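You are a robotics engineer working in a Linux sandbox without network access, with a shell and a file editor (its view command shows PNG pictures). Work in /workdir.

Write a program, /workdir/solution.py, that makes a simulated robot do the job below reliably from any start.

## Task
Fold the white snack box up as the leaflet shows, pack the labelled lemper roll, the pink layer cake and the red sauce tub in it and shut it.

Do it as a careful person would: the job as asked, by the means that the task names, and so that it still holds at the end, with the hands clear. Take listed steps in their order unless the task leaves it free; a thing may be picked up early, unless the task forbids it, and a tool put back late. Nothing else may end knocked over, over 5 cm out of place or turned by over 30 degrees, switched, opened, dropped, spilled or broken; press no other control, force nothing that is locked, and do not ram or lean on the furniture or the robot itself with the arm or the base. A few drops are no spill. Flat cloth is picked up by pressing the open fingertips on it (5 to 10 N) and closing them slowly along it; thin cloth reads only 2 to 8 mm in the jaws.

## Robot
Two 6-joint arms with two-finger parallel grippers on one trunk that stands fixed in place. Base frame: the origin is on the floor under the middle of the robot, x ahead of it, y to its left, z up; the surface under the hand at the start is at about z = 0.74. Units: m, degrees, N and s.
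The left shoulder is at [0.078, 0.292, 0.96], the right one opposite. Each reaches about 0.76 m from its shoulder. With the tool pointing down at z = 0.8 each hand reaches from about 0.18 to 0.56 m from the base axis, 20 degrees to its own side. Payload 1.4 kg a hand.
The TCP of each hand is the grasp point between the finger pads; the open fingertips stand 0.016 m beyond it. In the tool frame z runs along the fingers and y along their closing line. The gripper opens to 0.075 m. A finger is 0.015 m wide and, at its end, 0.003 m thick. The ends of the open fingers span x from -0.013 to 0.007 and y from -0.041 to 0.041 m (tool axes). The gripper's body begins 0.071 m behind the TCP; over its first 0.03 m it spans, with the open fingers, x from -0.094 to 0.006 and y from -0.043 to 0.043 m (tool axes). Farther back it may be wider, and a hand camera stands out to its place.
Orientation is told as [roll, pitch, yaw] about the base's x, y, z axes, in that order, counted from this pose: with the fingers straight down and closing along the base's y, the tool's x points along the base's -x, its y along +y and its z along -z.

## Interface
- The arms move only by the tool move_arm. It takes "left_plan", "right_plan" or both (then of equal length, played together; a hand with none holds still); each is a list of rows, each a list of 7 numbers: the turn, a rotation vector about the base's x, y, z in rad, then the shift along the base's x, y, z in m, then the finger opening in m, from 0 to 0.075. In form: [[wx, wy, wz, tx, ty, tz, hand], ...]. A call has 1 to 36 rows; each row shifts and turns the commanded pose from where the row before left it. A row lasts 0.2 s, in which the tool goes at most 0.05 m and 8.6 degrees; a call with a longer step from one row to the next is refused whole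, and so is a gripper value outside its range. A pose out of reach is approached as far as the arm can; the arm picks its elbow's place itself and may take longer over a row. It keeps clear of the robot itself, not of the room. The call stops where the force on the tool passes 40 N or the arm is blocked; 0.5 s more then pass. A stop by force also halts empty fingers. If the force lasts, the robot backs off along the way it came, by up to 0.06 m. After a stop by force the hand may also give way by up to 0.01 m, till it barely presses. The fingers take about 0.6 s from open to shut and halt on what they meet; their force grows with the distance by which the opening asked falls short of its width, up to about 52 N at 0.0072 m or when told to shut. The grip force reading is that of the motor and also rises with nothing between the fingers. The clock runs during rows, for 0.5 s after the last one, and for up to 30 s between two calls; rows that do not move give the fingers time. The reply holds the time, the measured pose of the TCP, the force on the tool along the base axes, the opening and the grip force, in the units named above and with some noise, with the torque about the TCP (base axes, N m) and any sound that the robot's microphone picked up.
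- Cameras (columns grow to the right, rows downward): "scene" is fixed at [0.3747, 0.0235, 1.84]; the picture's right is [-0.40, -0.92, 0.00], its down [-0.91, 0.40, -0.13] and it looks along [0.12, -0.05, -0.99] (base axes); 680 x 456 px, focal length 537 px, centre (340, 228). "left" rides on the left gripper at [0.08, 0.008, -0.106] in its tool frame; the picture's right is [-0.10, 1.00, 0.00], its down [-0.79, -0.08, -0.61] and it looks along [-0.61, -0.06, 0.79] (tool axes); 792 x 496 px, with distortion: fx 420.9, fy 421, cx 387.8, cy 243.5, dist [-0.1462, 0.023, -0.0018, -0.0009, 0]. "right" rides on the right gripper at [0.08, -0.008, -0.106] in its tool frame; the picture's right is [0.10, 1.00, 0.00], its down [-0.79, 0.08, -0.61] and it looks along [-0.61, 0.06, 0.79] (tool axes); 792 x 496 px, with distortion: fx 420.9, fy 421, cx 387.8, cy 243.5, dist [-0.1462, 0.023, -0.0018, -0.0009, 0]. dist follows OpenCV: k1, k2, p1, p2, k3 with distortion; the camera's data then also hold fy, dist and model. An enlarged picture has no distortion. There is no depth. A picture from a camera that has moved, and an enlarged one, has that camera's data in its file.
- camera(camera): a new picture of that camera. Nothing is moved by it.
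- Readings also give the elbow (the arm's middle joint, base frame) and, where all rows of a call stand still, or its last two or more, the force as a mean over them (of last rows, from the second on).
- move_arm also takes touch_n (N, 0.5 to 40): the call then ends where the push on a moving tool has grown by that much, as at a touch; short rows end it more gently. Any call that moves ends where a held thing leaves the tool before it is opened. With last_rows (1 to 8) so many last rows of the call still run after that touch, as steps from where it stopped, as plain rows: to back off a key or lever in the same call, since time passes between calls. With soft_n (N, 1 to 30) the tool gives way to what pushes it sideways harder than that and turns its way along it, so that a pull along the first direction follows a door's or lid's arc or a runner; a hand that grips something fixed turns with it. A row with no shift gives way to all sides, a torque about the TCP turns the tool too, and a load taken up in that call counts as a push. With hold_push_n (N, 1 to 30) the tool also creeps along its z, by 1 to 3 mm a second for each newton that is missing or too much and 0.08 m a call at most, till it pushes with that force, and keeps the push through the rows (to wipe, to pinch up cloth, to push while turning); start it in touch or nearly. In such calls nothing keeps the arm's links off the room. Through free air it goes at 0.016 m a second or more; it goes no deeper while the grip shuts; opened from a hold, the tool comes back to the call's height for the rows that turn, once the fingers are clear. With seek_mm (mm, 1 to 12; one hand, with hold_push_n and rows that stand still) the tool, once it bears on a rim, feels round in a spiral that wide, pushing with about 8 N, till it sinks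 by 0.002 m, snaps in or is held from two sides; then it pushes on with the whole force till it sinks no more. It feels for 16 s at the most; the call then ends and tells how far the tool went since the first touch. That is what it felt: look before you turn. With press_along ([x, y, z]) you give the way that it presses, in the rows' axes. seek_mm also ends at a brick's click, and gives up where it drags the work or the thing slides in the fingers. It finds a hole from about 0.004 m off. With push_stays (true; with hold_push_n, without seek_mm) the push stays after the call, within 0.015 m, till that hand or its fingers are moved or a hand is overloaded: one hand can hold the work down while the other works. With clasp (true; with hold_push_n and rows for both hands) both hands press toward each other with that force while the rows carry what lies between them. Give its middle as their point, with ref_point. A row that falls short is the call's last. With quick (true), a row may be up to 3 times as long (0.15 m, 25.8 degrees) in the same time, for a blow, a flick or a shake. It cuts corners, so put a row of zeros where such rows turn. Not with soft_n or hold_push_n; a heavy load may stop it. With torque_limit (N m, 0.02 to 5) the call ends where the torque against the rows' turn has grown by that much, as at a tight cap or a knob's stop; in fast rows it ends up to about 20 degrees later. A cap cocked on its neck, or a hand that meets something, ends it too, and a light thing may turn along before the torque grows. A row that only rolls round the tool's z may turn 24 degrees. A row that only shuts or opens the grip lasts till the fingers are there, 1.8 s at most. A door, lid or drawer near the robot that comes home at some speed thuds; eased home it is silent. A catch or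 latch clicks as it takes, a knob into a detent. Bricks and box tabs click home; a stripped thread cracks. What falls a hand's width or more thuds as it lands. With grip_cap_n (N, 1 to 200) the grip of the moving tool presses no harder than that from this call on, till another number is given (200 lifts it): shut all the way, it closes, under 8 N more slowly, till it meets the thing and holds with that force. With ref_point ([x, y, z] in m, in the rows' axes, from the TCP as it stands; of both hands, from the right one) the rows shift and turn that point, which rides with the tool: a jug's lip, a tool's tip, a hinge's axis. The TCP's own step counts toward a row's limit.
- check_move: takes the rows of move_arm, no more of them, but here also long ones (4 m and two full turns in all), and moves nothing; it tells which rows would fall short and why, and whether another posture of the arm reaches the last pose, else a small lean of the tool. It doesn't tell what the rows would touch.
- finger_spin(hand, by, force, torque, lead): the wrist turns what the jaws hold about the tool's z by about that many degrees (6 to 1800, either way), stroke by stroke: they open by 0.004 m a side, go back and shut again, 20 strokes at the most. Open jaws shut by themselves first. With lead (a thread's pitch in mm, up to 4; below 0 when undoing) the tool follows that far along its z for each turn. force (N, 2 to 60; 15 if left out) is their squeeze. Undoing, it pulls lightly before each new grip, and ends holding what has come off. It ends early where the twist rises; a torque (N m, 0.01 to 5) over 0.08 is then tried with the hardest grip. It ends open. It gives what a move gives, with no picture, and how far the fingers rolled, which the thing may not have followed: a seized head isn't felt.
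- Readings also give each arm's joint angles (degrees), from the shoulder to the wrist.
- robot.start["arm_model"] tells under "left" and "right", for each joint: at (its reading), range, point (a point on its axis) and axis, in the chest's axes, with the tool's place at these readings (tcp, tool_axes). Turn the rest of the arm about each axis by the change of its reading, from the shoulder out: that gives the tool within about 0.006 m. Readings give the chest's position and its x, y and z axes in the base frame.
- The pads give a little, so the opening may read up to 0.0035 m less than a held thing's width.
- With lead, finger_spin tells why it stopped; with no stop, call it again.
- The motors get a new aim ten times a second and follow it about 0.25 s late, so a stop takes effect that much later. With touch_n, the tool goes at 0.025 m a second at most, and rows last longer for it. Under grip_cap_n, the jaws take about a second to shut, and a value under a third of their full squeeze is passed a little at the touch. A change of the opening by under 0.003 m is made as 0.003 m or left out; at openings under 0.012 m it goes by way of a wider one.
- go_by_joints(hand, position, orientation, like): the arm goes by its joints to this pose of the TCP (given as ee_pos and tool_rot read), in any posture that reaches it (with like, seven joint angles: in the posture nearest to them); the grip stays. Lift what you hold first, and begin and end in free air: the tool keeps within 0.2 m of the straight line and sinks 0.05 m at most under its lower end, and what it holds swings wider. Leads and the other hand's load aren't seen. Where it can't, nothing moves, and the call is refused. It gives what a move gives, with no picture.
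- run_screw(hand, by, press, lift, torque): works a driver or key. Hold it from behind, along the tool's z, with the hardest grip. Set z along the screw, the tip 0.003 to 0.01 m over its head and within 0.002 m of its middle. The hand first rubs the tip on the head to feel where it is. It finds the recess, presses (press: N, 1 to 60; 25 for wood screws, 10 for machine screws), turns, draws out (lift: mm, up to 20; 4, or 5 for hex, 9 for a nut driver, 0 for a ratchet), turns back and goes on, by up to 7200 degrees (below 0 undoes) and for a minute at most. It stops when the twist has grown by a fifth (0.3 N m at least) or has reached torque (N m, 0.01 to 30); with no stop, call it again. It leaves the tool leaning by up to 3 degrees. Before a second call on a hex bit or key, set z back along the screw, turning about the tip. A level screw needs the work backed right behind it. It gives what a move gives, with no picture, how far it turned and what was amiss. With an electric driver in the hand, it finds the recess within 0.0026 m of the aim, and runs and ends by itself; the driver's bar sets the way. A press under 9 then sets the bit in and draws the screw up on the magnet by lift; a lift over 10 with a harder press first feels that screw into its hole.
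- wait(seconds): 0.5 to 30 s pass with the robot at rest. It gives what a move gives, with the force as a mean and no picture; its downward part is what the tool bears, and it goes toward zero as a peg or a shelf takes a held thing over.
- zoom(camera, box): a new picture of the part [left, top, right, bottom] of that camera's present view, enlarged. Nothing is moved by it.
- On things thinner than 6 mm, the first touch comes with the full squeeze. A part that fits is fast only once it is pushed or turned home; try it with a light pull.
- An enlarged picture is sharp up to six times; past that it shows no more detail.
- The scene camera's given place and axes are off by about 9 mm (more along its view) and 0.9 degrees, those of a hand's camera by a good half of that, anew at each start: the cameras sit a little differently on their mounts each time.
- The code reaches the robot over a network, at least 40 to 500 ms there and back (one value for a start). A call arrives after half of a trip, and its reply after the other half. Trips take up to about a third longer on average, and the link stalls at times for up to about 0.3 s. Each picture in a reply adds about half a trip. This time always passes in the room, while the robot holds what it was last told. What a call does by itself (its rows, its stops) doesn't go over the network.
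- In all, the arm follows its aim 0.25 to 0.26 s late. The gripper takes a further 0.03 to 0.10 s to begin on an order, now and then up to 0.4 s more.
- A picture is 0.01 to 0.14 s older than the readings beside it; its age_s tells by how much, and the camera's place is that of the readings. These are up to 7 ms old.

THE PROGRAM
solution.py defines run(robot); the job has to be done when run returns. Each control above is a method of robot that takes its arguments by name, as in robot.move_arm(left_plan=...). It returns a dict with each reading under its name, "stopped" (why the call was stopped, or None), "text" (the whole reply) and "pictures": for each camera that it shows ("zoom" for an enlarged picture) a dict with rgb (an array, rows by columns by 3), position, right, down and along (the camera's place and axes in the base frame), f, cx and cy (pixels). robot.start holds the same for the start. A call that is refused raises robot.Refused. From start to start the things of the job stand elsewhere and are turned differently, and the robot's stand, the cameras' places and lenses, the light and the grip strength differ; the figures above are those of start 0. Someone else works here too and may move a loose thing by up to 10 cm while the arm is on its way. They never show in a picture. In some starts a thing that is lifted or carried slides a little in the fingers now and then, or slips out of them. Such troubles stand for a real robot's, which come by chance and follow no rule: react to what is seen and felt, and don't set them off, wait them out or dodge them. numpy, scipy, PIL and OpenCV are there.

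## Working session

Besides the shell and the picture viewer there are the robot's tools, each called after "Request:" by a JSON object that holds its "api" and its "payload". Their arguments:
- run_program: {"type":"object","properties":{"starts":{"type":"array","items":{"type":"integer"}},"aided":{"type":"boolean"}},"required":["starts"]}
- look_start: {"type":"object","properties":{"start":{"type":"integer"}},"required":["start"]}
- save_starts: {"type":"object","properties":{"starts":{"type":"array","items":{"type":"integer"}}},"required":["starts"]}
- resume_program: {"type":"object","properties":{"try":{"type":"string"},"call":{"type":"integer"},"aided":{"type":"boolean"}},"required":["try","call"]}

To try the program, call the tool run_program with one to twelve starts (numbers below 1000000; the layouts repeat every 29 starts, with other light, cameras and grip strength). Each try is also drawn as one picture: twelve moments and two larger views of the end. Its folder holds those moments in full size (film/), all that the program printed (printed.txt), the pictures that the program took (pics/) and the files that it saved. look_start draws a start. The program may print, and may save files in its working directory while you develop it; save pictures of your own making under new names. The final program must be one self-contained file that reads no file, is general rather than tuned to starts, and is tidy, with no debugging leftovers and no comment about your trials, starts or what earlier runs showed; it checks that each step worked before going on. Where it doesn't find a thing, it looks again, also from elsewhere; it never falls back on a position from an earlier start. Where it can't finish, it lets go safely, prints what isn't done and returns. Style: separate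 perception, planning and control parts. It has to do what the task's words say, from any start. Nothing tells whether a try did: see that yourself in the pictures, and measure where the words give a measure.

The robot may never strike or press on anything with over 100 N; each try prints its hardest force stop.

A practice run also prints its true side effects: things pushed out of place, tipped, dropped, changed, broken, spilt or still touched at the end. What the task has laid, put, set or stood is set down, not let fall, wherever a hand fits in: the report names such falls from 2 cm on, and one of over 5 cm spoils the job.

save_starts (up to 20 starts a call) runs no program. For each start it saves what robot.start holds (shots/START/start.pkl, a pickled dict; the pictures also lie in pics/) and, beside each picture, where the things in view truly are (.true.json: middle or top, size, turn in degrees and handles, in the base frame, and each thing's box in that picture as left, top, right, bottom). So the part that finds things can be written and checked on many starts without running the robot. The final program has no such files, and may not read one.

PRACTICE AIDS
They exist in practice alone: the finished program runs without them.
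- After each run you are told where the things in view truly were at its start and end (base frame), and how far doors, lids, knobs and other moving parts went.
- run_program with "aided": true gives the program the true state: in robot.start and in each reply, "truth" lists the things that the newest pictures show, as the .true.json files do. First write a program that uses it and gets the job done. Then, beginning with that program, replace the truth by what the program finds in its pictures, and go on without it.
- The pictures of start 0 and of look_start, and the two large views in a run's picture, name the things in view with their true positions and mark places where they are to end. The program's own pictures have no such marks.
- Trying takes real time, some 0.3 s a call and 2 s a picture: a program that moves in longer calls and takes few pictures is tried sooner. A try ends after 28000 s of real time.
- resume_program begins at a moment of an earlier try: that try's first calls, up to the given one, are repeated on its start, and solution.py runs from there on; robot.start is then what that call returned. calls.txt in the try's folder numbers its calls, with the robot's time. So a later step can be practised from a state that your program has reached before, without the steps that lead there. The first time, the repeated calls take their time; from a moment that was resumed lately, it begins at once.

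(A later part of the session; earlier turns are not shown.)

Request:
{"api": "run_program", "payload": {"starts": [82,59,61,66,81,85,78,58,60,62], "aided": true}}

```text
start 82: the program ran to its end; ended at 555 s after 295 calls; force stops 1, the hardest at 40 N; side effects: sb cake broken; picture: runs/082_start82/film.png
truly, at the start (base frame, m): white snack box middle [0.46, -0.228, 0.741], turned -72.0 degrees; labelled lemper roll middle [0.509, 0.155, 0.757], turned 0.0 degrees; white snack box inside top [0.464, -0.226, 0.743], turned -72.0 degrees; pink layer cake middle [0.685, 0.034, 0.751], turned -47.0 degrees; red sauce tub middle [0.491, -0.54, 0.753], turned 104.0 degrees; white snack box front wall middle [0.371, -0.257, 0.741], turned to 0.0 degrees (shut 90.0, open 0.0); white snack box left front ear middle [0.334, -0.14, 0.741], turned to -0.0 degrees (shut 90.0, open 0.0); white snack box right front ear middle [0.41, -0.373, 0.741], turned to -0.0 degrees (shut 90.0, open 0.0); white snack box left outer wall middle [0.42, -0.103, 0.741], turned to 0.0 degrees (shut 90.0, open 0.0); white snack box left wall top middle [0.409, -0.069, 0.741], turned to 0.0 degrees (shut 90.0, open 0.0); white snack box right outer wall middle [0.501, -0.352, 0.741], turned to 0.0 degrees (shut 90.0, open 0.0); white snack box left inner wall middle [0.398, -0.035, 0.741], turned to 0.0 degrees (shut 90.0, open 0.0); white snack box back wall middle [0.55, -0.199, 0.741], turned to -0.0 degrees (shut 90.0, open 0.0); white snack box right wall top middle [0.512, -0.386, 0.741], turned to 0.0 degrees (shut 90.0, open 0.0); white snack box left back ear middle [0.511, -0.083, 0.741], turned to 0.0 degrees (shut 90.0, open 0.0); white snack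 box right inner wall middle [0.523, -0.42, 0.741], turned to 0.0 degrees (shut 90.0, open 0.0)
truly, at the end (base frame, m): white snack box middle [0.446, 0.017, 0.741], turned -89.0 degrees; labelled lemper roll middle [0.446, 0.065, 0.76], turned 95.0 degrees; white snack box inside top [0.45, 0.017, 0.743], turned -89.0 degrees; pink layer cake middle [0.424, -0.452, 0.751], turned -114.0 degrees; red sauce tub middle [0.491, -0.54, 0.753], turned 104.0 degrees; white snack box right wall top middle [0.448, -0.078, 0.807], turned to 90.2 degrees (shut 90.0, open 0.0); white snack box right lid wing middle [0.511, -0.093, 0.867], turned to 1.1 degrees (shut 90.0, open 0.0); white snack box left wall top middle [0.444, 0.112, 0.807], turned to 89.7 degrees (shut 90.0, open 0.0); white snack box right outer wall middle [0.448, -0.082, 0.774], turned to 89.6 degrees (shut 90.0, open 0.0); white snack box left lid wing middle [0.507, 0.129, 0.867], turned to 1.4 degrees (shut 90.0, open 0.0); white snack box right inner wall middle [0.448, -0.075, 0.774], turned to 89.1 degrees (shut 90.0, open 0.0); white snack box left outer wall middle [0.444, 0.115, 0.774], turned to 89.6 degrees (shut 90.0, open 0.0); white snack box left inner wall middle [0.444, 0.108, 0.775], turned to 89.7 degrees (shut 90.0, open 0.0); white snack box right back ear middle [0.482, -0.078, 0.773], turned to 89.5 degrees (shut 90.0, open 0.0); white snack box left back ear middle [0.479, 0.113, 0.773], turned to 89.5 degrees (shut 90.0, open 0.0)
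truly, parts that move: white snack box front wall turns from 90 (shut) to 0 (open) degrees: 0 at the start, -4.1 to 117 on the way, 89.2 at the end; white snack box left front ear turns from 90 (shut) to 0 (open) degrees: -0 at the start, -0 to 91.1 on the way, 89.5 at the end; white snack box right front ear turns from 90 (shut) to 0 (open) degrees: -0 at the start, -0.3 to 91.4 on the way, 89.5 at the end; white snack box left outer wall turns from 90 (shut) to 0 (open) degrees: 0 at the start, 0 to 90.3 on the way, 89.6 at the end; white snack box left wall top turns from 90 (shut) to 0 (open) degrees: 0 at the start, -0.1 to 90.8 on the way, 89.7 at the end; white snack box right outer wall turns from 90 (shut) to 0 (open) degrees: 0 at the start, -2 to 90.1 on the way, 89.6 at the end; white snack box left inner wall turns from 90 (shut) to 0 (open) degrees: 0 at the start, 0 to 111.1 on the way, 89.7 at the end; white snack box back wall turns from 90 (shut) to 0 (open) degrees: -0 at the start, -0 to 139.9 on the way, 89.1 at the end
FAILED in 12 pack the layer cake at call 293: Setback('the layer cake is not in the fingers') | setbacks 5 | lid=-0.1? flap=0.7?

start 59: the program ran to its end; ended at 756 s after 319 calls; force stops 1, the hardest at 40 N; side effects: none; picture: runs/082_start59/film.png
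truly, at the start (base frame, m): white snack box middle [0.511, -0.169, 0.741], turned -15.0 degrees; labelled lemper roll middle [0.362, 0.315, 0.757], turned 37.0 degrees; white snack box inside top [0.512, -0.165, 0.743], turned -15.0 degrees; pink layer cake middle [0.5, 0.241, 0.751], turned 10.0 degrees; red sauce tub middle [0.418, -0.35, 0.753], turned 137.0 degrees; white snack box left lid wing middle [0.452, 0.04, 0.741], turned to 0.0 degrees (shut 90.0, open 0.0); white snack box left inner wall middle [0.316, -0.117, 0.741], turned to 0.0 degrees (shut 90.0, open 0.0); white snack box left back ear middle [0.417, -0.048, 0.741], turned to 0.0 degrees (shut 90.0, open 0.0); white snack box left wall top middle [0.35, -0.126, 0.741], turned to 0.0 degrees (shut 90.0, open 0.0); white snack box left front ear middle [0.369, -0.227, 0.741], turned to -0.0 degrees (shut 90.0, open 0.0); white snack box left outer wall middle [0.384, -0.135, 0.741], turned to 0.0 degrees (shut 90.0, open 0.0); white snack box lid middle [0.559, 0.011, 0.741], turned to -0.0 degrees (shut 90.0, open 0.0); white snack box tuck flap middle [0.582, 0.097, 0.741], turned to -0.0 degrees (shut 90.0, open 0.0); white snack box front wall middle [0.487, -0.26, 0.741], turned to 0.0 degrees (shut 90.0, open 0.0); white snack box back wall middle [0.535, -0.078, 0.741], turned to -0.0 degrees (shut 90.0, open 0.0); white snack box right lid wing middle [0.667, -0.017, 0.741], turned to 0.0 degrees (shut 90.0, open 0.0)
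truly, at the end (base frame, m): white snack box middle [0.427, -0.005, 0.741], turned -91.0 degrees; white snack box left wall top middle [0.43, 0.091, 0.807], turned to 87.5 degrees (shut 90.0, open 0.0); white snack box left front ear middle [0.395, 0.091, 0.773], turned to 89.5 degrees (shut 90.0, open 0.0); white snack box left outer wall middle [0.43, 0.094, 0.774], turned to 89.6 degrees (shut 90.0, open 0.0); white snack box right wall top middle [0.425, -0.1, 0.807], turned to 88.0 degrees (shut 90.0, open 0.0); white snack box right front ear middle [0.39, -0.099, 0.773], turned to 89.5 degrees (shut 90.0, open 0.0); white snack box left inner wall middle [0.43, 0.087, 0.775], turned to 91.8 degrees (shut 90.0, open 0.0); white snack box left lid wing middle [0.43, 0.081, 0.78], turned to 92.8 degrees (shut 90.0, open 0.0); white snack box right outer wall middle [0.425, -0.103, 0.774], turned to 89.6 degrees (shut 90.0, open 0.0); white snack box right inner wall middle [0.425, -0.096, 0.775], turned to 91.4 degrees (shut 90.0, open 0.0); white snack box right lid wing middle [0.426, -0.091, 0.78], turned to 92.6 degrees (shut 90.0, open 0.0); white snack box front wall middle [0.365, -0.003, 0.774], turned to 89.2 degrees (shut 90.0, open 0.0); white snack box tuck flap middle [0.368, -0.003, 0.773], turned to 88.6 degrees (shut 90.0, open 0.0)
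truly, parts that move: white snack box left lid wing turns from 90 (shut) to 0 (open) degrees: 0 at the start, 0 to 172 on the way, 92.8 at the end; white snack box left inner wall turns from 90 (shut) to 0 (open) degrees: 0 at the start, 0 to 122.4 on the way, 91.8 at the end; white snack box left back ear turns from 90 (shut) to 0 (open) degrees: 0 at the start, -1.4 to 114.2 on the way, 89.6 at the end; white snack box left wall top turns from 90 (shut) to 0 (open) degrees: 0 at the start, 0 to 90.3 on the way, 87.5 at the end; white snack box left front ear turns from 90 (shut) to 0 (open) degrees: -0 at the start, -0 to 91.4 on the way, 89.5 at the end; white snack box left outer wall turns from 90 (shut) to 0 (open) degrees: 0 at the start, 0 to 90.4 on the way, 89.6 at the end; white snack box lid turns from 90 (shut) to 0 (open) degrees: -0 at the start, -4 to 91.1 on the way, 91 at the end; white snack box tuck flap turns from 90 (shut) to 0 (open) degrees: -0 at the start, -0 to 132.8 on the way, 88.6 at the end
ok | setbacks 1 | lid=91.0? flap=88.6?

start 61: the program ran to its end; ended at 796 s after 358 calls; force stops 0; side effects: sb roll broken; picture: runs/082_start61/film.png
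truly, at the start (base frame, m): white snack box middle [0.321, -0.121, 0.741], turned -111.0 degrees; labelled lemper roll middle [0.46, 0.319, 0.757], turned -119.0 degrees; white snack box inside top [0.325, -0.122, 0.743], turned -111.0 degrees; pink layer cake middle [0.229, 0.192, 0.751], turned -141.0 degrees; red sauce tub middle [0.331, -0.39, 0.753], turned 122.0 degrees; white snack box right back ear middle [0.363, -0.269, 0.741], turned to 0.0 degrees (shut 90.0, open 0.0); white snack box right outer wall middle [0.273, -0.243, 0.741], turned to 0.0 degrees (shut 90.0, open 0.0); white snack box left inner wall middle [0.395, 0.067, 0.741], turned to 0.0 degrees (shut 90.0, open 0.0); white snack box left front ear middle [0.28, 0.027, 0.741], turned to -0.0 degrees (shut 90.0, open 0.0); white snack box left wall top middle [0.382, 0.034, 0.741], turned to 0.0 degrees (shut 90.0, open 0.0); white snack box back wall middle [0.409, -0.155, 0.741], turned to -0.0 degrees (shut 90.0, open 0.0); white snack box right wall top middle [0.26, -0.276, 0.741], turned to 0.0 degrees (shut 90.0, open 0.0); white snack box left outer wall middle [0.369, 0.001, 0.741], turned to 0.0 degrees (shut 90.0, open 0.0); white snack box right inner wall middle [0.247, -0.309, 0.741], turned to 0.0 degrees (shut 90.0, open 0.0); white snack box right lid wing middle [0.455, -0.293, 0.741], turned to 0.0 degrees (shut 90.0, open 0.0); white snack box right front ear middle [0.19, -0.201, 0.741], turned to -0.0 degrees (shut 90.0, open 0.0)
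truly, at the end (base frame, m): white snack box middle [0.44, 0.007, 0.741], turned -87.0 degrees; white snack box left wall top middle [0.435, 0.102, 0.807], turned to 88.3 degrees (shut 90.0, open 0.0); white snack box left front ear middle [0.4, 0.1, 0.773], turned to 89.5 degrees (shut 90.0, open 0.0); white snack box right front ear middle [0.411, -0.09, 0.773], turned to 89.5 degrees (shut 90.0, open 0.0); white snack box right wall top middle [0.445, -0.088, 0.807], turned to 87.6 degrees (shut 90.0, open 0.0); white snack box left outer wall middle [0.434, 0.106, 0.774], turned to 89.6 degrees (shut 90.0, open 0.0); white snack box right outer wall middle [0.445, -0.091, 0.774], turned to 89.6 degrees (shut 90.0, open 0.0); white snack box left inner wall middle [0.435, 0.099, 0.775], turned to 91.0 degrees (shut 90.0, open 0.0); white snack box left lid wing middle [0.435, 0.093, 0.78], turned to 92.2 degrees (shut 90.0, open 0.0); white snack box right inner wall middle [0.445, -0.084, 0.775], turned to 91.8 degrees (shut 90.0, open 0.0); white snack box right lid wing middle [0.445, -0.078, 0.78], turned to 92.2 degrees (shut 90.0, open 0.0); white snack box front wall middle [0.378, 0.004, 0.774], turned to 89.2 degrees (shut 90.0, open 0.0); white snack box tuck flap middle [0.381, 0.004, 0.773], turned to 88.6 degrees (shut 90.0, open 0.0)
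truly, parts that move: white snack box right back ear turns from 90 (shut) to 0 (open) degrees: 0 at the start, -0.7 to 121.5 on the way, 89.6 at the end; white snack box right outer wall turns from 90 (shut) to 0 (open) degrees: 0 at the start, 0 to 90.4 on the way, 89.6 at the end; white snack box left inner wall turns from 90 (shut) to 0 (open) degrees: 0 at the start, 0 to 110.5 on the way, 91 at the end; white snack box left front ear turns from 90 (shut) to 0 (open) degrees: -0 at the start, -0 to 91.5 on the way, 89.5 at the end; white snack box left wall top turns from 90 (shut) to 0 (open) degrees: 0 at the start, 0 to 90.9 on the way, 88.3 at the end; white snack box back wall turns from 90 (shut) to 0 (open) degrees: -0 at the start, -0 to 138.7 on the way, 91.2 at the end; white snack box right wall top turns from 90 (shut) to 0 (open) degrees: 0 at the start, -0.1 to 90.2 on the way, 87.6 at the end; white snack box left outer wall turns from 90 (shut) to 0 (open) degrees: 0 at the start, -1.9 to 90.1 on the way, 89.6 at the end
ok | setbacks 4 | lid=91.0? flap=88.6?

start 66: the program ran to its end; ended at 631 s after 341 calls; force stops 2, the hardest at 40 N; side effects: sb cake broken; picture: runs/082_start66/film.png
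truly, at the start (base frame, m): white snack box middle [0.346, -0.155, 0.741], turned -89.0 degrees; labelled lemper roll middle [0.389, 0.161, 0.757], turned 149.0 degrees; white snack box inside top [0.35, -0.155, 0.743], turned -89.0 degrees; pink layer cake middle [0.448, 0.078, 0.751], turned -124.0 degrees; red sauce tub middle [0.282, -0.449, 0.753], turned -166.0 degrees; white snack box left front ear middle [0.251, -0.035, 0.741], turned to -0.0 degrees (shut 90.0, open 0.0); white snack box left wall top middle [0.343, 0.012, 0.741], turned to 0.0 degrees (shut 90.0, open 0.0); white snack box left inner wall middle [0.342, 0.047, 0.741], turned to 0.0 degrees (shut 90.0, open 0.0); white snack box left outer wall middle [0.344, -0.024, 0.741], turned to 0.0 degrees (shut 90.0, open 0.0); white snack box right outer wall middle [0.349, -0.286, 0.741], turned to 0.0 degrees (shut 90.0, open 0.0); white snack box right wall top middle [0.35, -0.322, 0.741], turned to 0.0 degrees (shut 90.0, open 0.0); white snack box right front ear middle [0.256, -0.279, 0.741], turned to -0.0 degrees (shut 90.0, open 0.0); white snack box right inner wall middle [0.35, -0.357, 0.741], turned to 0.0 degrees (shut 90.0, open 0.0); white snack box right back ear middle [0.441, -0.276, 0.741], turned to 0.0 degrees (shut 90.0, open 0.0); white snack box left back ear middle [0.437, -0.031, 0.741], turned to 0.0 degrees (shut 90.0, open 0.0); white snack box front wall middle [0.253, -0.157, 0.741], turned to 0.0 degrees (shut 90.0, open 0.0)
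truly, at the end (base frame, m): white snack box middle [0.447, -0.002, 0.741], turned -92.0 degrees; labelled lemper roll middle [0.445, 0.048, 0.76], turned -88.0 degrees; white snack box inside top [0.451, -0.002, 0.743], turned -92.0 degrees; pink layer cake middle [0.572, 0.338, 0.751], turned -84.0 degrees; red sauce tub middle [0.282, -0.449, 0.753], turned -166.0 degrees; white snack box right wall top middle [0.445, -0.097, 0.807], turned to 89.7 degrees (shut 90.0, open 0.0); white snack box right lid wing middle [0.506, -0.115, 0.867], turned to 1.3 degrees (shut 90.0, open 0.0); white snack box right outer wall middle [0.445, -0.101, 0.774], turned to 89.6 degrees (shut 90.0, open 0.0); white snack box left wall top middle [0.45, 0.093, 0.807], turned to 89.7 degrees (shut 90.0, open 0.0); white snack box left lid wing middle [0.512, 0.107, 0.867], turned to 1.4 degrees (shut 90.0, open 0.0); white snack box left outer wall middle [0.45, 0.096, 0.774], turned to 89.6 degrees (shut 90.0, open 0.0); white snack box left inner wall middle [0.45, 0.089, 0.775], turned to 89.7 degrees (shut 90.0, open 0.0); white snack box left back ear middle [0.484, 0.092, 0.773], turned to 89.5 degrees (shut 90.0, open 0.0); white snack box front wall middle [0.386, 0.0, 0.774], turned to 89.7 degrees (shut 90.0, open 0.0)
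truly, parts that move: white snack box left front ear turns from 90 (shut) to 0 (open) degrees: -0 at the start, -0 to 91.1 on the way, 89.5 at the end; white snack box left wall top turns from 90 (shut) to 0 (open) degrees: 0 at the start, 0 to 90.8 on the way, 89.7 at the end; white snack box left inner wall turns from 90 (shut) to 0 (open) degrees: 0 at the start, 0 to 119.6 on the way, 89.7 at the end; white snack box left outer wall turns from 90 (shut) to 0 (open) degrees: 0 at the start, 0 to 90.4 on the way, 89.6 at the end; white snack box right outer wall turns from 90 (shut) to 0 (open) degrees: 0 at the start, -1.9 to 90 on the way, 89.6 at the end; white snack box right wall top turns from 90 (shut) to 0 (open) degrees: 0 at the start, 0 to 92.9 on the way, 89.7 at the end; white snack box right front ear turns from 90 (shut) to 0 (open) degrees: -0 at the start, -0.3 to 91 on the way, 89.5 at the end; white snack box right inner wall turns from 90 (shut) to 0 (open) degrees: 0 at the start, 0 to 110.2 on the way, 89.7 at the end
FAILED in 12 pack the layer cake at call 339: Setback('the layer cake is not in the fingers') | setbacks 9 | lid=0.4? flap=1.2?

start 81: the program ran to its end; ended at 805 s after 352 calls; force stops 0; side effects: red sauce tub was let fall 4 cm into its place; picture: runs/082_start81/film.png
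truly, at the start (base frame, m): white snack box middle [0.436, -0.026, 0.741], turned -89.0 degrees; labelled lemper roll middle [0.455, 0.276, 0.757], turned 97.0 degrees; white snack box inside top [0.44, -0.026, 0.743], turned -89.0 degrees; pink layer cake middle [0.618, 0.223, 0.751], turned -148.0 degrees; red sauce tub middle [0.487, -0.347, 0.753], turned -147.0 degrees; white snack box right front ear middle [0.346, -0.15, 0.741], turned to -0.0 degrees (shut 90.0, open 0.0); white snack box left front ear middle [0.341, 0.095, 0.741], turned to -0.0 degrees (shut 90.0, open 0.0); white snack box right outer wall middle [0.439, -0.157, 0.741], turned to 0.0 degrees (shut 90.0, open 0.0); white snack box right wall top middle [0.439, -0.192, 0.741], turned to 0.0 degrees (shut 90.0, open 0.0); white snack box right inner wall middle [0.44, -0.228, 0.741], turned to 0.0 degrees (shut 90.0, open 0.0); white snack box left outer wall middle [0.434, 0.105, 0.741], turned to 0.0 degrees (shut 90.0, open 0.0); white snack box left wall top middle [0.433, 0.141, 0.741], turned to 0.0 degrees (shut 90.0, open 0.0); white snack box front wall middle [0.342, -0.027, 0.741], turned to 0.0 degrees (shut 90.0, open 0.0); white snack box left inner wall middle [0.432, 0.177, 0.741], turned to 0.0 degrees (shut 90.0, open 0.0); white snack box right back ear middle [0.531, -0.146, 0.741], turned to 0.0 degrees (shut 90.0, open 0.0); white snack box left back ear middle [0.526, 0.099, 0.741], turned to 0.0 degrees (shut 90.0, open 0.0)
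truly, at the end (base frame, m): white snack box middle [0.419, 0.004, 0.741], turned -88.0 degrees; red sauce tub middle [0.464, -0.12, 0.753], turned 156.0 degrees; white snack box left wall top middle [0.416, 0.099, 0.807], turned to 88.3 degrees (shut 90.0, open 0.0); white snack box left front ear middle [0.381, 0.098, 0.773], turned to 89.5 degrees (shut 90.0, open 0.0); white snack box left outer wall middle [0.416, 0.103, 0.774], turned to 89.6 degrees (shut 90.0, open 0.0); white snack box right wall top middle [0.422, -0.091, 0.807], turned to 89.6 degrees (shut 90.0, open 0.0); white snack box right front ear middle [0.388, -0.092, 0.773], turned to 89.5 degrees (shut 90.0, open 0.0); white snack box left inner wall middle [0.416, 0.095, 0.775], turned to 91.1 degrees (shut 90.0, open 0.0); white snack box left lid wing middle [0.416, 0.09, 0.78], turned to 91.8 degrees (shut 90.0, open 0.0); white snack box right outer wall middle [0.422, -0.094, 0.774], turned to 89.6 degrees (shut 90.0, open 0.0); white snack box right inner wall middle [0.422, -0.087, 0.775], turned to 89.7 degrees (shut 90.0, open 0.0); white snack box right lid wing middle [0.422, -0.082, 0.78], turned to 92.2 degrees (shut 90.0, open 0.0); white snack box front wall middle [0.357, 0.002, 0.774], turned to 89.2 degrees (shut 90.0, open 0.0); white snack box tuck flap middle [0.36, 0.002, 0.773], turned to 88.6 degrees (shut 90.0, open 0.0); white snack box lid middle [0.419, 0.004, 0.804], turned to 91.1 degrees (shut 90.0, open 0.0)
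truly, parts that move: white snack box right front ear turns from 90 (shut) to 0 (open) degrees: -0 at the start, -0 to 91.1 on the way, 89.5 at the end; white snack box left front ear turns from 90 (shut) to 0 (open) degrees: -0 at the start, -0 to 91.6 on the way, 89.5 at the end; white snack box right outer wall turns from 90 (shut) to 0 (open) degrees: 0 at the start, -2.2 to 90.4 on the way, 89.6 at the end; white snack box right wall top turns from 90 (shut) to 0 (open) degrees: 0 at the start, 0 to 91.9 on the way, 89.6 at the end; white snack box right inner wall turns from 90 (shut) to 0 (open) degrees: 0 at the start, 0 to 110.2 on the way, 89.7 at the end; white snack box left outer wall turns from 90 (shut) to 0 (open) degrees: 0 at the start, 0 to 90.4 on the way, 89.6 at the end; white snack box left wall top turns from 90 (shut) to 0 (open) degrees: 0 at the start, 0 to 90.6 on the way, 88.3 at the end; white snack box front wall turns from 90 (shut) to 0 (open) degrees: 0 at the start, -2.2 to 117.2 on the way, 89.2 at the end
ok | setbacks 0 | lid=91.1? flap=88.6?

start 85: the program ran to its end; ended at 785 s after 319 calls; force stops 0; side effects: none; picture: runs/082_start85/film.png
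truly, at the start (base frame, m): white snack box middle [0.463, -0.175, 0.741], turned -132.0 degrees; labelled lemper roll middle [0.467, 0.205, 0.757], turned 39.0 degrees; white snack box inside top [0.465, -0.177, 0.743], turned -132.0 degrees; pink layer cake middle [0.49, 0.307, 0.751], turned 168.0 degrees; red sauce tub middle [0.527, -0.486, 0.753], turned 107.0 degrees; white snack box right front ear middle [0.312, -0.204, 0.741], turned to -0.0 degrees (shut 90.0, open 0.0); white snack box right wall top middle [0.351, -0.299, 0.741], turned to 0.0 degrees (shut 90.0, open 0.0); white snack box right outer wall middle [0.375, -0.272, 0.741], turned to 0.0 degrees (shut 90.0, open 0.0); white snack box right inner wall middle [0.328, -0.325, 0.741], turned to 0.0 degrees (shut 90.0, open 0.0); white snack box front wall middle [0.393, -0.112, 0.741], turned to 0.0 degrees (shut 90.0, open 0.0); white snack box right back ear middle [0.45, -0.328, 0.741], turned to 0.0 degrees (shut 90.0, open 0.0); white snack box left front ear middle [0.475, -0.022, 0.741], turned to -0.0 degrees (shut 90.0, open 0.0); white snack box back wall middle [0.533, -0.237, 0.741], turned to -0.0 degrees (shut 90.0, open 0.0); white snack box right lid wing middle [0.528, -0.382, 0.741], turned to 0.0 degrees (shut 90.0, open 0.0); white snack box left outer wall middle [0.55, -0.077, 0.741], turned to 0.0 degrees (shut 90.0, open 0.0); white snack box left wall top middle [0.574, -0.05, 0.741], turned to 0.0 degrees (shut 90.0, open 0.0)
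truly, at the end (base frame, m): white snack box middle [0.423, 0.008, 0.741], turned -85.0 degrees; white snack box left wall top middle [0.415, 0.102, 0.806], turned to 90.5 degrees (shut 90.0, open 0.0); white snack box right wall top middle [0.43, -0.087, 0.807], turned to 88.4 degrees (shut 90.0, open 0.0); white snack box left front ear middle [0.381, 0.1, 0.773], turned to 89.5 degrees (shut 90.0, open 0.0); white snack box left outer wall middle [0.415, 0.106, 0.774], turned to 89.6 degrees (shut 90.0, open 0.0); white snack box right outer wall middle [0.431, -0.091, 0.774], turned to 89.6 degrees (shut 90.0, open 0.0); white snack box left inner wall middle [0.416, 0.099, 0.774], turned to 88.8 degrees (shut 90.0, open 0.0); white snack box left lid wing middle [0.417, 0.093, 0.78], turned to 92.3 degrees (shut 90.0, open 0.0); white snack box right inner wall middle [0.43, -0.084, 0.775], turned to 90.9 degrees (shut 90.0, open 0.0); white snack box right lid wing middle [0.43, -0.078, 0.78], turned to 91.7 degrees (shut 90.0, open 0.0); white snack box front wall middle [0.361, 0.003, 0.774], turned to 89.2 degrees (shut 90.0, open 0.0); white snack box tuck flap middle [0.364, 0.003, 0.773], turned to 88.6 degrees (shut 90.0, open 0.0)
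truly, parts that move: white snack box right front ear turns from 90 (shut) to 0 (open) degrees: -0 at the start, -0 to 91.7 on the way, 89.5 at the end; white snack box right wall top turns from 90 (shut) to 0 (open) degrees: 0 at the start, -0.1 to 90.8 on the way, 88.4 at the end; white snack box right outer wall turns from 90 (shut) to 0 (open) degrees: 0 at the start, 0 to 90.4 on the way, 89.6 at the end; white snack box right inner wall turns from 90 (shut) to 0 (open) degrees: 0 at the start, 0 to 111 on the way, 90.9 at the end; white snack box front wall turns from 90 (shut) to 0 (open) degrees: 0 at the start, -3.6 to 117 on the way, 89.2 at the end; white snack box right back ear turns from 90 (shut) to 0 (open) degrees: 0 at the start, -1.5 to 119.4 on the way, 89.6 at the end; white snack box left front ear turns from 90 (shut) to 0 (open) degrees: -0 at the start, -0.1 to 91.6 on the way, 89.5 at the end; white snack box back wall turns from 90 (shut) to 0 (open) degrees: -0 at the start, -0 to 138.8 on the way, 91.1 at the end
ok | setbacks 0 | lid=91.0? flap=88.6

start 78: the program ran to its end; ended at 797 s after 326 calls; force stops 1, the hardest at 40 N; side effects: sb roll broken; picture: runs/082_start78/film.png
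truly, at the start (base frame, m): white snack box middle [0.429, -0.056, 0.741], turned -113.0 degrees; labelled lemper roll middle [0.552, 0.339, 0.757], turned 153.0 degrees; white snack box inside top [0.433, -0.057, 0.743], turned -113.0 degrees; pink layer cake middle [0.463, 0.274, 0.751], turned 41.0 degrees; red sauce tub middle [0.489, -0.52, 0.753], turned -9.0 degrees; white snack box right front ear middle [0.296, -0.132, 0.741], turned to -0.0 degrees (shut 90.0, open 0.0); white snack box left front ear middle [0.392, 0.093, 0.741], turned to -0.0 degrees (shut 90.0, open 0.0); white snack box right outer wall middle [0.378, -0.176, 0.741], turned to 0.0 degrees (shut 90.0, open 0.0); white snack box front wall middle [0.343, -0.019, 0.741], turned to 0.0 degrees (shut 90.0, open 0.0); white snack box right wall top middle [0.363, -0.209, 0.741], turned to 0.0 degrees (shut 90.0, open 0.0); white snack box right inner wall middle [0.35, -0.242, 0.741], turned to 0.0 degrees (shut 90.0, open 0.0); white snack box left outer wall middle [0.48, 0.065, 0.741], turned to 0.0 degrees (shut 90.0, open 0.0); white snack box right back ear middle [0.466, -0.205, 0.741], turned to 0.0 degrees (shut 90.0, open 0.0); white snack box left wall top middle [0.494, 0.098, 0.741], turned to 0.0 degrees (shut 90.0, open 0.0); white snack box left inner wall middle [0.508, 0.13, 0.741], turned to 0.0 degrees (shut 90.0, open 0.0); white snack box back wall middle [0.516, -0.093, 0.741], turned to -0.0 degrees (shut 90.0, open 0.0)
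truly, at the end (base frame, m): white snack box middle [0.426, 0.002, 0.741], turned -88.0 degrees; white snack box left wall top middle [0.423, 0.097, 0.807], turned to 88.4 degrees (shut 90.0, open 0.0); white snack box left front ear middle [0.388, 0.095, 0.773], turned to 89.5 degrees (shut 90.0, open 0.0); white snack box left outer wall middle [0.423, 0.1, 0.774], turned to 89.6 degrees (shut 90.0, open 0.0); white snack box right front ear middle [0.395, -0.095, 0.773], turned to 89.5 degrees (shut 90.0, open 0.0); white snack box right wall top middle [0.429, -0.094, 0.807], turned to 88.3 degrees (shut 90.0, open 0.0); white snack box left inner wall middle [0.423, 0.093, 0.775], turned to 90.9 degrees (shut 90.0, open 0.0); white snack box left lid wing middle [0.424, 0.088, 0.78], turned to 91.4 degrees (shut 90.0, open 0.0); white snack box right outer wall middle [0.43, -0.097, 0.774], turned to 89.6 degrees (shut 90.0, open 0.0); white snack box right inner wall middle [0.429, -0.09, 0.775], turned to 91.0 degrees (shut 90.0, open 0.0); white snack box right lid wing middle [0.429, -0.085, 0.78], turned to 91.6 degrees (shut 90.0, open 0.0); white snack box front wall middle [0.364, -0.001, 0.774], turned to 89.2 degrees (shut 90.0, open 0.0); white snack box tuck flap middle [0.367, 0.0, 0.773], turned to 88.6 degrees (shut 90.0, open 0.0); white snack box lid middle [0.426, 0.002, 0.804], turned to 91.0 degrees (shut 90.0, open 0.0)
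truly, parts that move: white snack box right front ear turns from 90 (shut) to 0 (open) degrees: -0 at the start, -0 to 91.4 on the way, 89.5 at the end; white snack box left front ear turns from 90 (shut) to 0 (open) degrees: -0 at the start, -0 to 91.7 on the way, 89.5 at the end; white snack box right outer wall turns from 90 (shut) to 0 (open) degrees: 0 at the start, 0 to 90.4 on the way, 89.6 at the end; white snack box front wall turns from 90 (shut) to 0 (open) degrees: 0 at the start, -4.6 to 117.2 on the way, 89.2 at the end; white snack box right wall top turns from 90 (shut) to 0 (open) degrees: 0 at the start, 0 to 91 on the way, 88.3 at the end; white snack box right inner wall turns from 90 (shut) to 0 (open) degrees: 0 at the start, 0 to 110.7 on the way, 91 at the end; white snack box left outer wall turns from 90 (shut) to 0 (open) degrees: 0 at the start, -1.8 to 90.1 on the way, 89.6 at the end; white snack box right back ear turns from 90 (shut) to 0 (open) degrees: 0 at the start, -0.8 to 118 on the way, 89.6 at the end
ok | setbacks 2 | lid=91.0? flap=88.6?

start 58: the program ran to its end; ended at 623 s after 300 calls; force stops 2, the hardest at 40 N; side effects: none; picture: runs/082_start58/film.png
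truly, at the start (base frame, m): white snack box middle [0.48, 0.056, 0.741], turned 171.0 degrees; labelled lemper roll middle [0.337, 0.284, 0.757], turned -145.0 degrees; white snack box inside top [0.48, 0.052, 0.743], turned 171.0 degrees; pink layer cake middle [0.568, 0.292, 0.751], turned -109.0 degrees; red sauce tub middle [0.408, -0.314, 0.753], turned 42.0 degrees; white snack box right front ear middle [0.374, 0.167, 0.741], turned to -0.0 degrees (shut 90.0, open 0.0); white snack box right back ear middle [0.345, -0.016, 0.741], turned to 0.0 degrees (shut 90.0, open 0.0); white snack box right wall top middle [0.316, 0.082, 0.741], turned to 0.0 degrees (shut 90.0, open 0.0); white snack box right inner wall middle [0.281, 0.087, 0.741], turned to 0.0 degrees (shut 90.0, open 0.0); white snack box right lid wing middle [0.342, -0.112, 0.741], turned to 0.0 degrees (shut 90.0, open 0.0); white snack box right outer wall middle [0.351, 0.076, 0.741], turned to -0.0 degrees (shut 90.0, open 0.0); white snack box front wall middle [0.495, 0.149, 0.741], turned to 0.0 degrees (shut 90.0, open 0.0); white snack box back wall middle [0.466, -0.037, 0.741], turned to -0.0 degrees (shut 90.0, open 0.0); white snack box lid middle [0.452, -0.128, 0.741], turned to -0.0 degrees (shut 90.0, open 0.0); white snack box tuck flap middle [0.438, -0.216, 0.741], turned to -0.0 degrees (shut 90.0, open 0.0); white snack box left front ear middle [0.616, 0.129, 0.741], turned to -0.0 degrees (shut 90.0, open 0.0)
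truly, at the end (base frame, m): white snack box middle [0.42, -0.005, 0.741], turned -90.0 degrees; white snack box left wall top middle [0.419, 0.09, 0.807], turned to 88.1 degrees (shut 90.0, open 0.0); white snack box right wall top middle [0.42, -0.101, 0.807], turned to 88.0 degrees (shut 90.0, open 0.0); white snack box right front ear middle [0.386, -0.101, 0.773], turned to 89.5 degrees (shut 90.0, open 0.0); white snack box left outer wall middle [0.419, 0.093, 0.774], turned to 89.6 degrees (shut 90.0, open 0.0); white snack box left inner wall middle [0.419, 0.086, 0.775], turned to 91.3 degrees (shut 90.0, open 0.0); white snack box left lid wing middle [0.42, 0.081, 0.78], turned to 91.1 degrees (shut 90.0, open 0.0); white snack box right outer wall middle [0.42, -0.104, 0.774], turned to 89.6 degrees (shut 90.0, open 0.0); white snack box right inner wall middle [0.42, -0.097, 0.775], turned to 91.3 degrees (shut 90.0, open 0.0); white snack box right lid wing middle [0.42, -0.092, 0.78], turned to 91.4 degrees (shut 90.0, open 0.0); white snack box front wall middle [0.358, -0.006, 0.774], turned to 89.2 degrees (shut 90.0, open 0.0); white snack box tuck flap middle [0.361, -0.006, 0.773], turned to 88.6 degrees (shut 90.0, open 0.0)
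truly, parts that move: white snack box right front ear turns from 90 (shut) to 0 (open) degrees: -0 at the start, -0 to 91.5 on the way, 89.5 at the end; white snack box right back ear turns from 90 (shut) to 0 (open) degrees: 0 at the start, -1.4 to 114.5 on the way, 89.6 at the end; white snack box right wall top turns from 90 (shut) to 0 (open) degrees: 0 at the start, 0 to 90.4 on the way, 88 at the end; white snack box right inner wall turns from 90 (shut) to 0 (open) degrees: 0 at the start, 0 to 120.9 on the way, 91.3 at the end; white snack box right lid wing turns from 90 (shut) to 0 (open) degrees: 0 at the start, 0 to 172 on the way, 91.4 at the end; white snack box right outer wall turns from 90 (shut) to 0 (open) degrees: -0 at the start, -0 to 90.4 on the way, 89.6 at the end; white snack box front wall turns from 90 (shut) to 0 (open) degrees: 0 at the start, -3.9 to 117.5 on the way, 89.2 at the end; white snack box back wall turns from 90 (shut) to 0 (open) degrees: -0 at the start, -0 to 138.9 on the way, 91.2 at the end
ok | setbacks 0 | lid=91.0? flap=88.6?

start 60: the program ran to its end; ended at 671 s after 297 calls; force stops 0; side effects: none; picture: runs/082_start60/film.png
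truly, at the start (base frame, m): white snack box middle [0.414, -0.182, 0.741], turned -107.0 degrees; labelled lemper roll middle [0.627, 0.177, 0.757], turned -125.0 degrees; white snack box inside top [0.417, -0.183, 0.743], turned -107.0 degrees; pink layer cake middle [0.351, 0.27, 0.751], turned 28.0 degrees; red sauce tub middle [0.54, -0.434, 0.753], turned -152.0 degrees; white snack box left front ear middle [0.36, -0.038, 0.741], turned to -0.0 degrees (shut 90.0, open 0.0); white snack box right front ear middle [0.29, -0.273, 0.741], turned to -0.0 degrees (shut 90.0, open 0.0); white snack box right outer wall middle [0.376, -0.308, 0.741], turned to 0.0 degrees (shut 90.0, open 0.0); white snack box front wall middle [0.324, -0.155, 0.741], turned to 0.0 degrees (shut 90.0, open 0.0); white snack box right wall top middle [0.366, -0.342, 0.741], turned to 0.0 degrees (shut 90.0, open 0.0); white snack box left wall top middle [0.461, -0.022, 0.741], turned to 0.0 degrees (shut 90.0, open 0.0); white snack box right inner wall middle [0.356, -0.376, 0.741], turned to 0.0 degrees (shut 90.0, open 0.0); white snack box left inner wall middle [0.471, 0.012, 0.741], turned to 0.0 degrees (shut 90.0, open 0.0); white snack box left outer wall middle [0.451, -0.057, 0.741], turned to 0.0 degrees (shut 90.0, open 0.0); white snack box right back ear middle [0.467, -0.326, 0.741], turned to 0.0 degrees (shut 90.0, open 0.0); white snack box back wall middle [0.504, -0.209, 0.741], turned to -0.0 degrees (shut 90.0, open 0.0)
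truly, at the end (base frame, m): white snack box middle [0.434, 0.002, 0.741], turned -87.0 degrees; white snack box left wall top middle [0.429, 0.097, 0.807], turned to 87.4 degrees (shut 90.0, open 0.0); white snack box left front ear middle [0.395, 0.096, 0.773], turned to 89.5 degrees (shut 90.0, open 0.0); white snack box right front ear middle [0.405, -0.094, 0.773], turned to 89.5 degrees (shut 90.0, open 0.0); white snack box right wall top middle [0.439, -0.093, 0.807], turned to 88.4 degrees (shut 90.0, open 0.0); white snack box left outer wall middle [0.429, 0.101, 0.774], turned to 89.6 degrees (shut 90.0, open 0.0); white snack box left inner wall middle [0.43, 0.094, 0.775], turned to 92.0 degrees (shut 90.0, open 0.0); white snack box left lid wing middle [0.43, 0.089, 0.78], turned to 91.2 degrees (shut 90.0, open 0.0); white snack box right outer wall middle [0.439, -0.096, 0.774], turned to 89.6 degrees (shut 90.0, open 0.0); white snack box right inner wall middle [0.439, -0.089, 0.775], turned to 91.0 degrees (shut 90.0, open 0.0); white snack box right lid wing middle [0.439, -0.084, 0.78], turned to 90.2 degrees (shut 90.0, open 0.0); white snack box front wall middle [0.372, -0.001, 0.774], turned to 89.2 degrees (shut 90.0, open 0.0); white snack box tuck flap middle [0.375, -0.001, 0.773], turned to 88.6 degrees (shut 90.0, open 0.0); white snack box lid middle [0.434, 0.002, 0.804], turned to 91.1 degrees (shut 90.0, open 0.0)
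truly, parts that move: white snack box left front ear turns from 90 (shut) to 0 (open) degrees: -0 at the start, -0 to 91.3 on the way, 89.5 at the end; white snack box right front ear turns from 90 (shut) to 0 (open) degrees: -0 at the start, -0 to 92.6 on the way, 89.5 at the end; white snack box right outer wall turns from 90 (shut) to 0 (open) degrees: 0 at the start, 0 to 90.4 on the way, 89.6 at the end; white snack box front wall turns from 90 (shut) to 0 (open) degrees: 0 at the start, -3.9 to 117 on the way, 89.2 at the end; white snack box right wall top turns from 90 (shut) to 0 (open) degrees: 0 at the start, 0 to 90.7 on the way, 88.4 at the end; white snack box left wall top turns from 90 (shut) to 0 (open) degrees: 0 at the start, 0 to 91.7 on the way, 87.4 at the end; white snack box right inner wall turns from 90 (shut) to 0 (open) degrees: 0 at the start, 0 to 112.7 on the way, 91 at the end; white snack box left inner wall turns from 90 (shut) to 0 (open) degrees: 0 at the start, 0 to 110.2 on the way, 92 at the end
ok | setbacks 0 | lid=91.1? flap=88.6?

start 62: the program ran to its end; ended at 689 s after 342 calls; force stops 0; side effects: sb roll broken; sb cake broken; picture: runs/082_start62/film.png
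truly, at the start (base frame, m): white snack box middle [0.437, -0.146, 0.741], turned -152.0 degrees; labelled lemper roll middle [0.506, 0.13, 0.757], turned 96.0 degrees; white snack box inside top [0.439, -0.149, 0.743], turned -152.0 degrees; pink layer cake middle [0.65, 0.2, 0.751], turned -111.0 degrees; red sauce tub middle [0.35, -0.476, 0.753], turned -108.0 degrees; white snack box right outer wall middle [0.321, -0.207, 0.741], turned to 0.0 degrees (shut 90.0, open 0.0); white snack box right wall top middle [0.29, -0.223, 0.741], turned to 0.0 degrees (shut 90.0, open 0.0); white snack box right front ear middle [0.286, -0.121, 0.741], turned to -0.0 degrees (shut 90.0, open 0.0); white snack box right back ear middle [0.372, -0.285, 0.741], turned to 0.0 degrees (shut 90.0, open 0.0); white snack box right inner wall middle [0.259, -0.24, 0.741], turned to 0.0 degrees (shut 90.0, open 0.0); white snack box front wall middle [0.394, -0.063, 0.741], turned to 0.0 degrees (shut 90.0, open 0.0); white snack box back wall middle [0.481, -0.229, 0.741], turned to -0.0 degrees (shut 90.0, open 0.0); white snack box right lid wing middle [0.426, -0.363, 0.741], turned to 0.0 degrees (shut 90.0, open 0.0); white snack box lid middle [0.524, -0.311, 0.741], turned to -0.0 degrees (shut 90.0, open 0.0); white snack box left outer wall middle [0.553, -0.085, 0.741], turned to 0.0 degrees (shut 90.0, open 0.0); white snack box left front ear middle [0.502, -0.007, 0.741], turned to -0.0 degrees (shut 90.0, open 0.0)
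truly, at the end (base frame, m): white snack box middle [0.422, 0.009, 0.741], turned -87.0 degrees; white snack box left wall top middle [0.417, 0.104, 0.807], turned to 88.1 degrees (shut 90.0, open 0.0); white snack box right front ear middle [0.393, -0.088, 0.773], turned to 89.5 degrees (shut 90.0, open 0.0); white snack box right wall top middle [0.427, -0.086, 0.807], turned to 87.2 degrees (shut 90.0, open 0.0); white snack box left front ear middle [0.383, 0.102, 0.773], turned to 89.5 degrees (shut 90.0, open 0.0); white snack box left outer wall middle [0.417, 0.107, 0.774], turned to 89.6 degrees (shut 90.0, open 0.0); white snack box right outer wall middle [0.427, -0.09, 0.774], turned to 89.6 degrees (shut 90.0, open 0.0); white snack box left inner wall middle [0.417, 0.1, 0.775], turned to 91.3 degrees (shut 90.0, open 0.0); white snack box right inner wall middle [0.427, -0.083, 0.775], turned to 92.2 degrees (shut 90.0, open 0.0); white snack box left lid wing middle [0.418, 0.095, 0.78], turned to 91.3 degrees (shut 90.0, open 0.0); white snack box right lid wing middle [0.427, -0.078, 0.78], turned to 90.2 degrees (shut 90.0, open 0.0); white snack box front wall middle [0.36, 0.005, 0.774], turned to 89.2 degrees (shut 90.0, open 0.0); white snack box tuck flap middle [0.363, 0.006, 0.773], turned to 88.6 degrees (shut 90.0, open 0.0)
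truly, parts that move: white snack box right outer wall turns from 90 (shut) to 0 (open) degrees: 0 at the start, -1.8 to 90.4 on the way, 89.6 at the end; white snack box right wall top turns from 90 (shut) to 0 (open) degrees: 0 at the start, 0 to 89.8 on the way, 87.2 at the end; white snack box right front ear turns from 90 (shut) to 0 (open) degrees: -0 at the start, -0 to 91.2 on the way, 89.5 at the end; white snack box right back ear turns from 90 (shut) to 0 (open) degrees: 0 at the start, -1.4 to 116.9 on the way, 89.5 at the end; white snack box right inner wall turns from 90 (shut) to 0 (open) degrees: 0 at the start, 0 to 120 on the way, 92.2 at the end; white snack box front wall turns from 90 (shut) to 0 (open) degrees: 0 at the start, -3.9 to 117 on the way, 89.2 at the end; white snack box back wall turns from 90 (shut) to 0 (open) degrees: -0 at the start, -0 to 138.6 on the way, 91.2 at the end; white snack box right lid wing turns from 90 (shut) to 0 (open) degrees: 0 at the start, 0 to 172 on the way, 90.2 at the end
ok | setbacks 1 | lid=91.0? flap=88.6?
```

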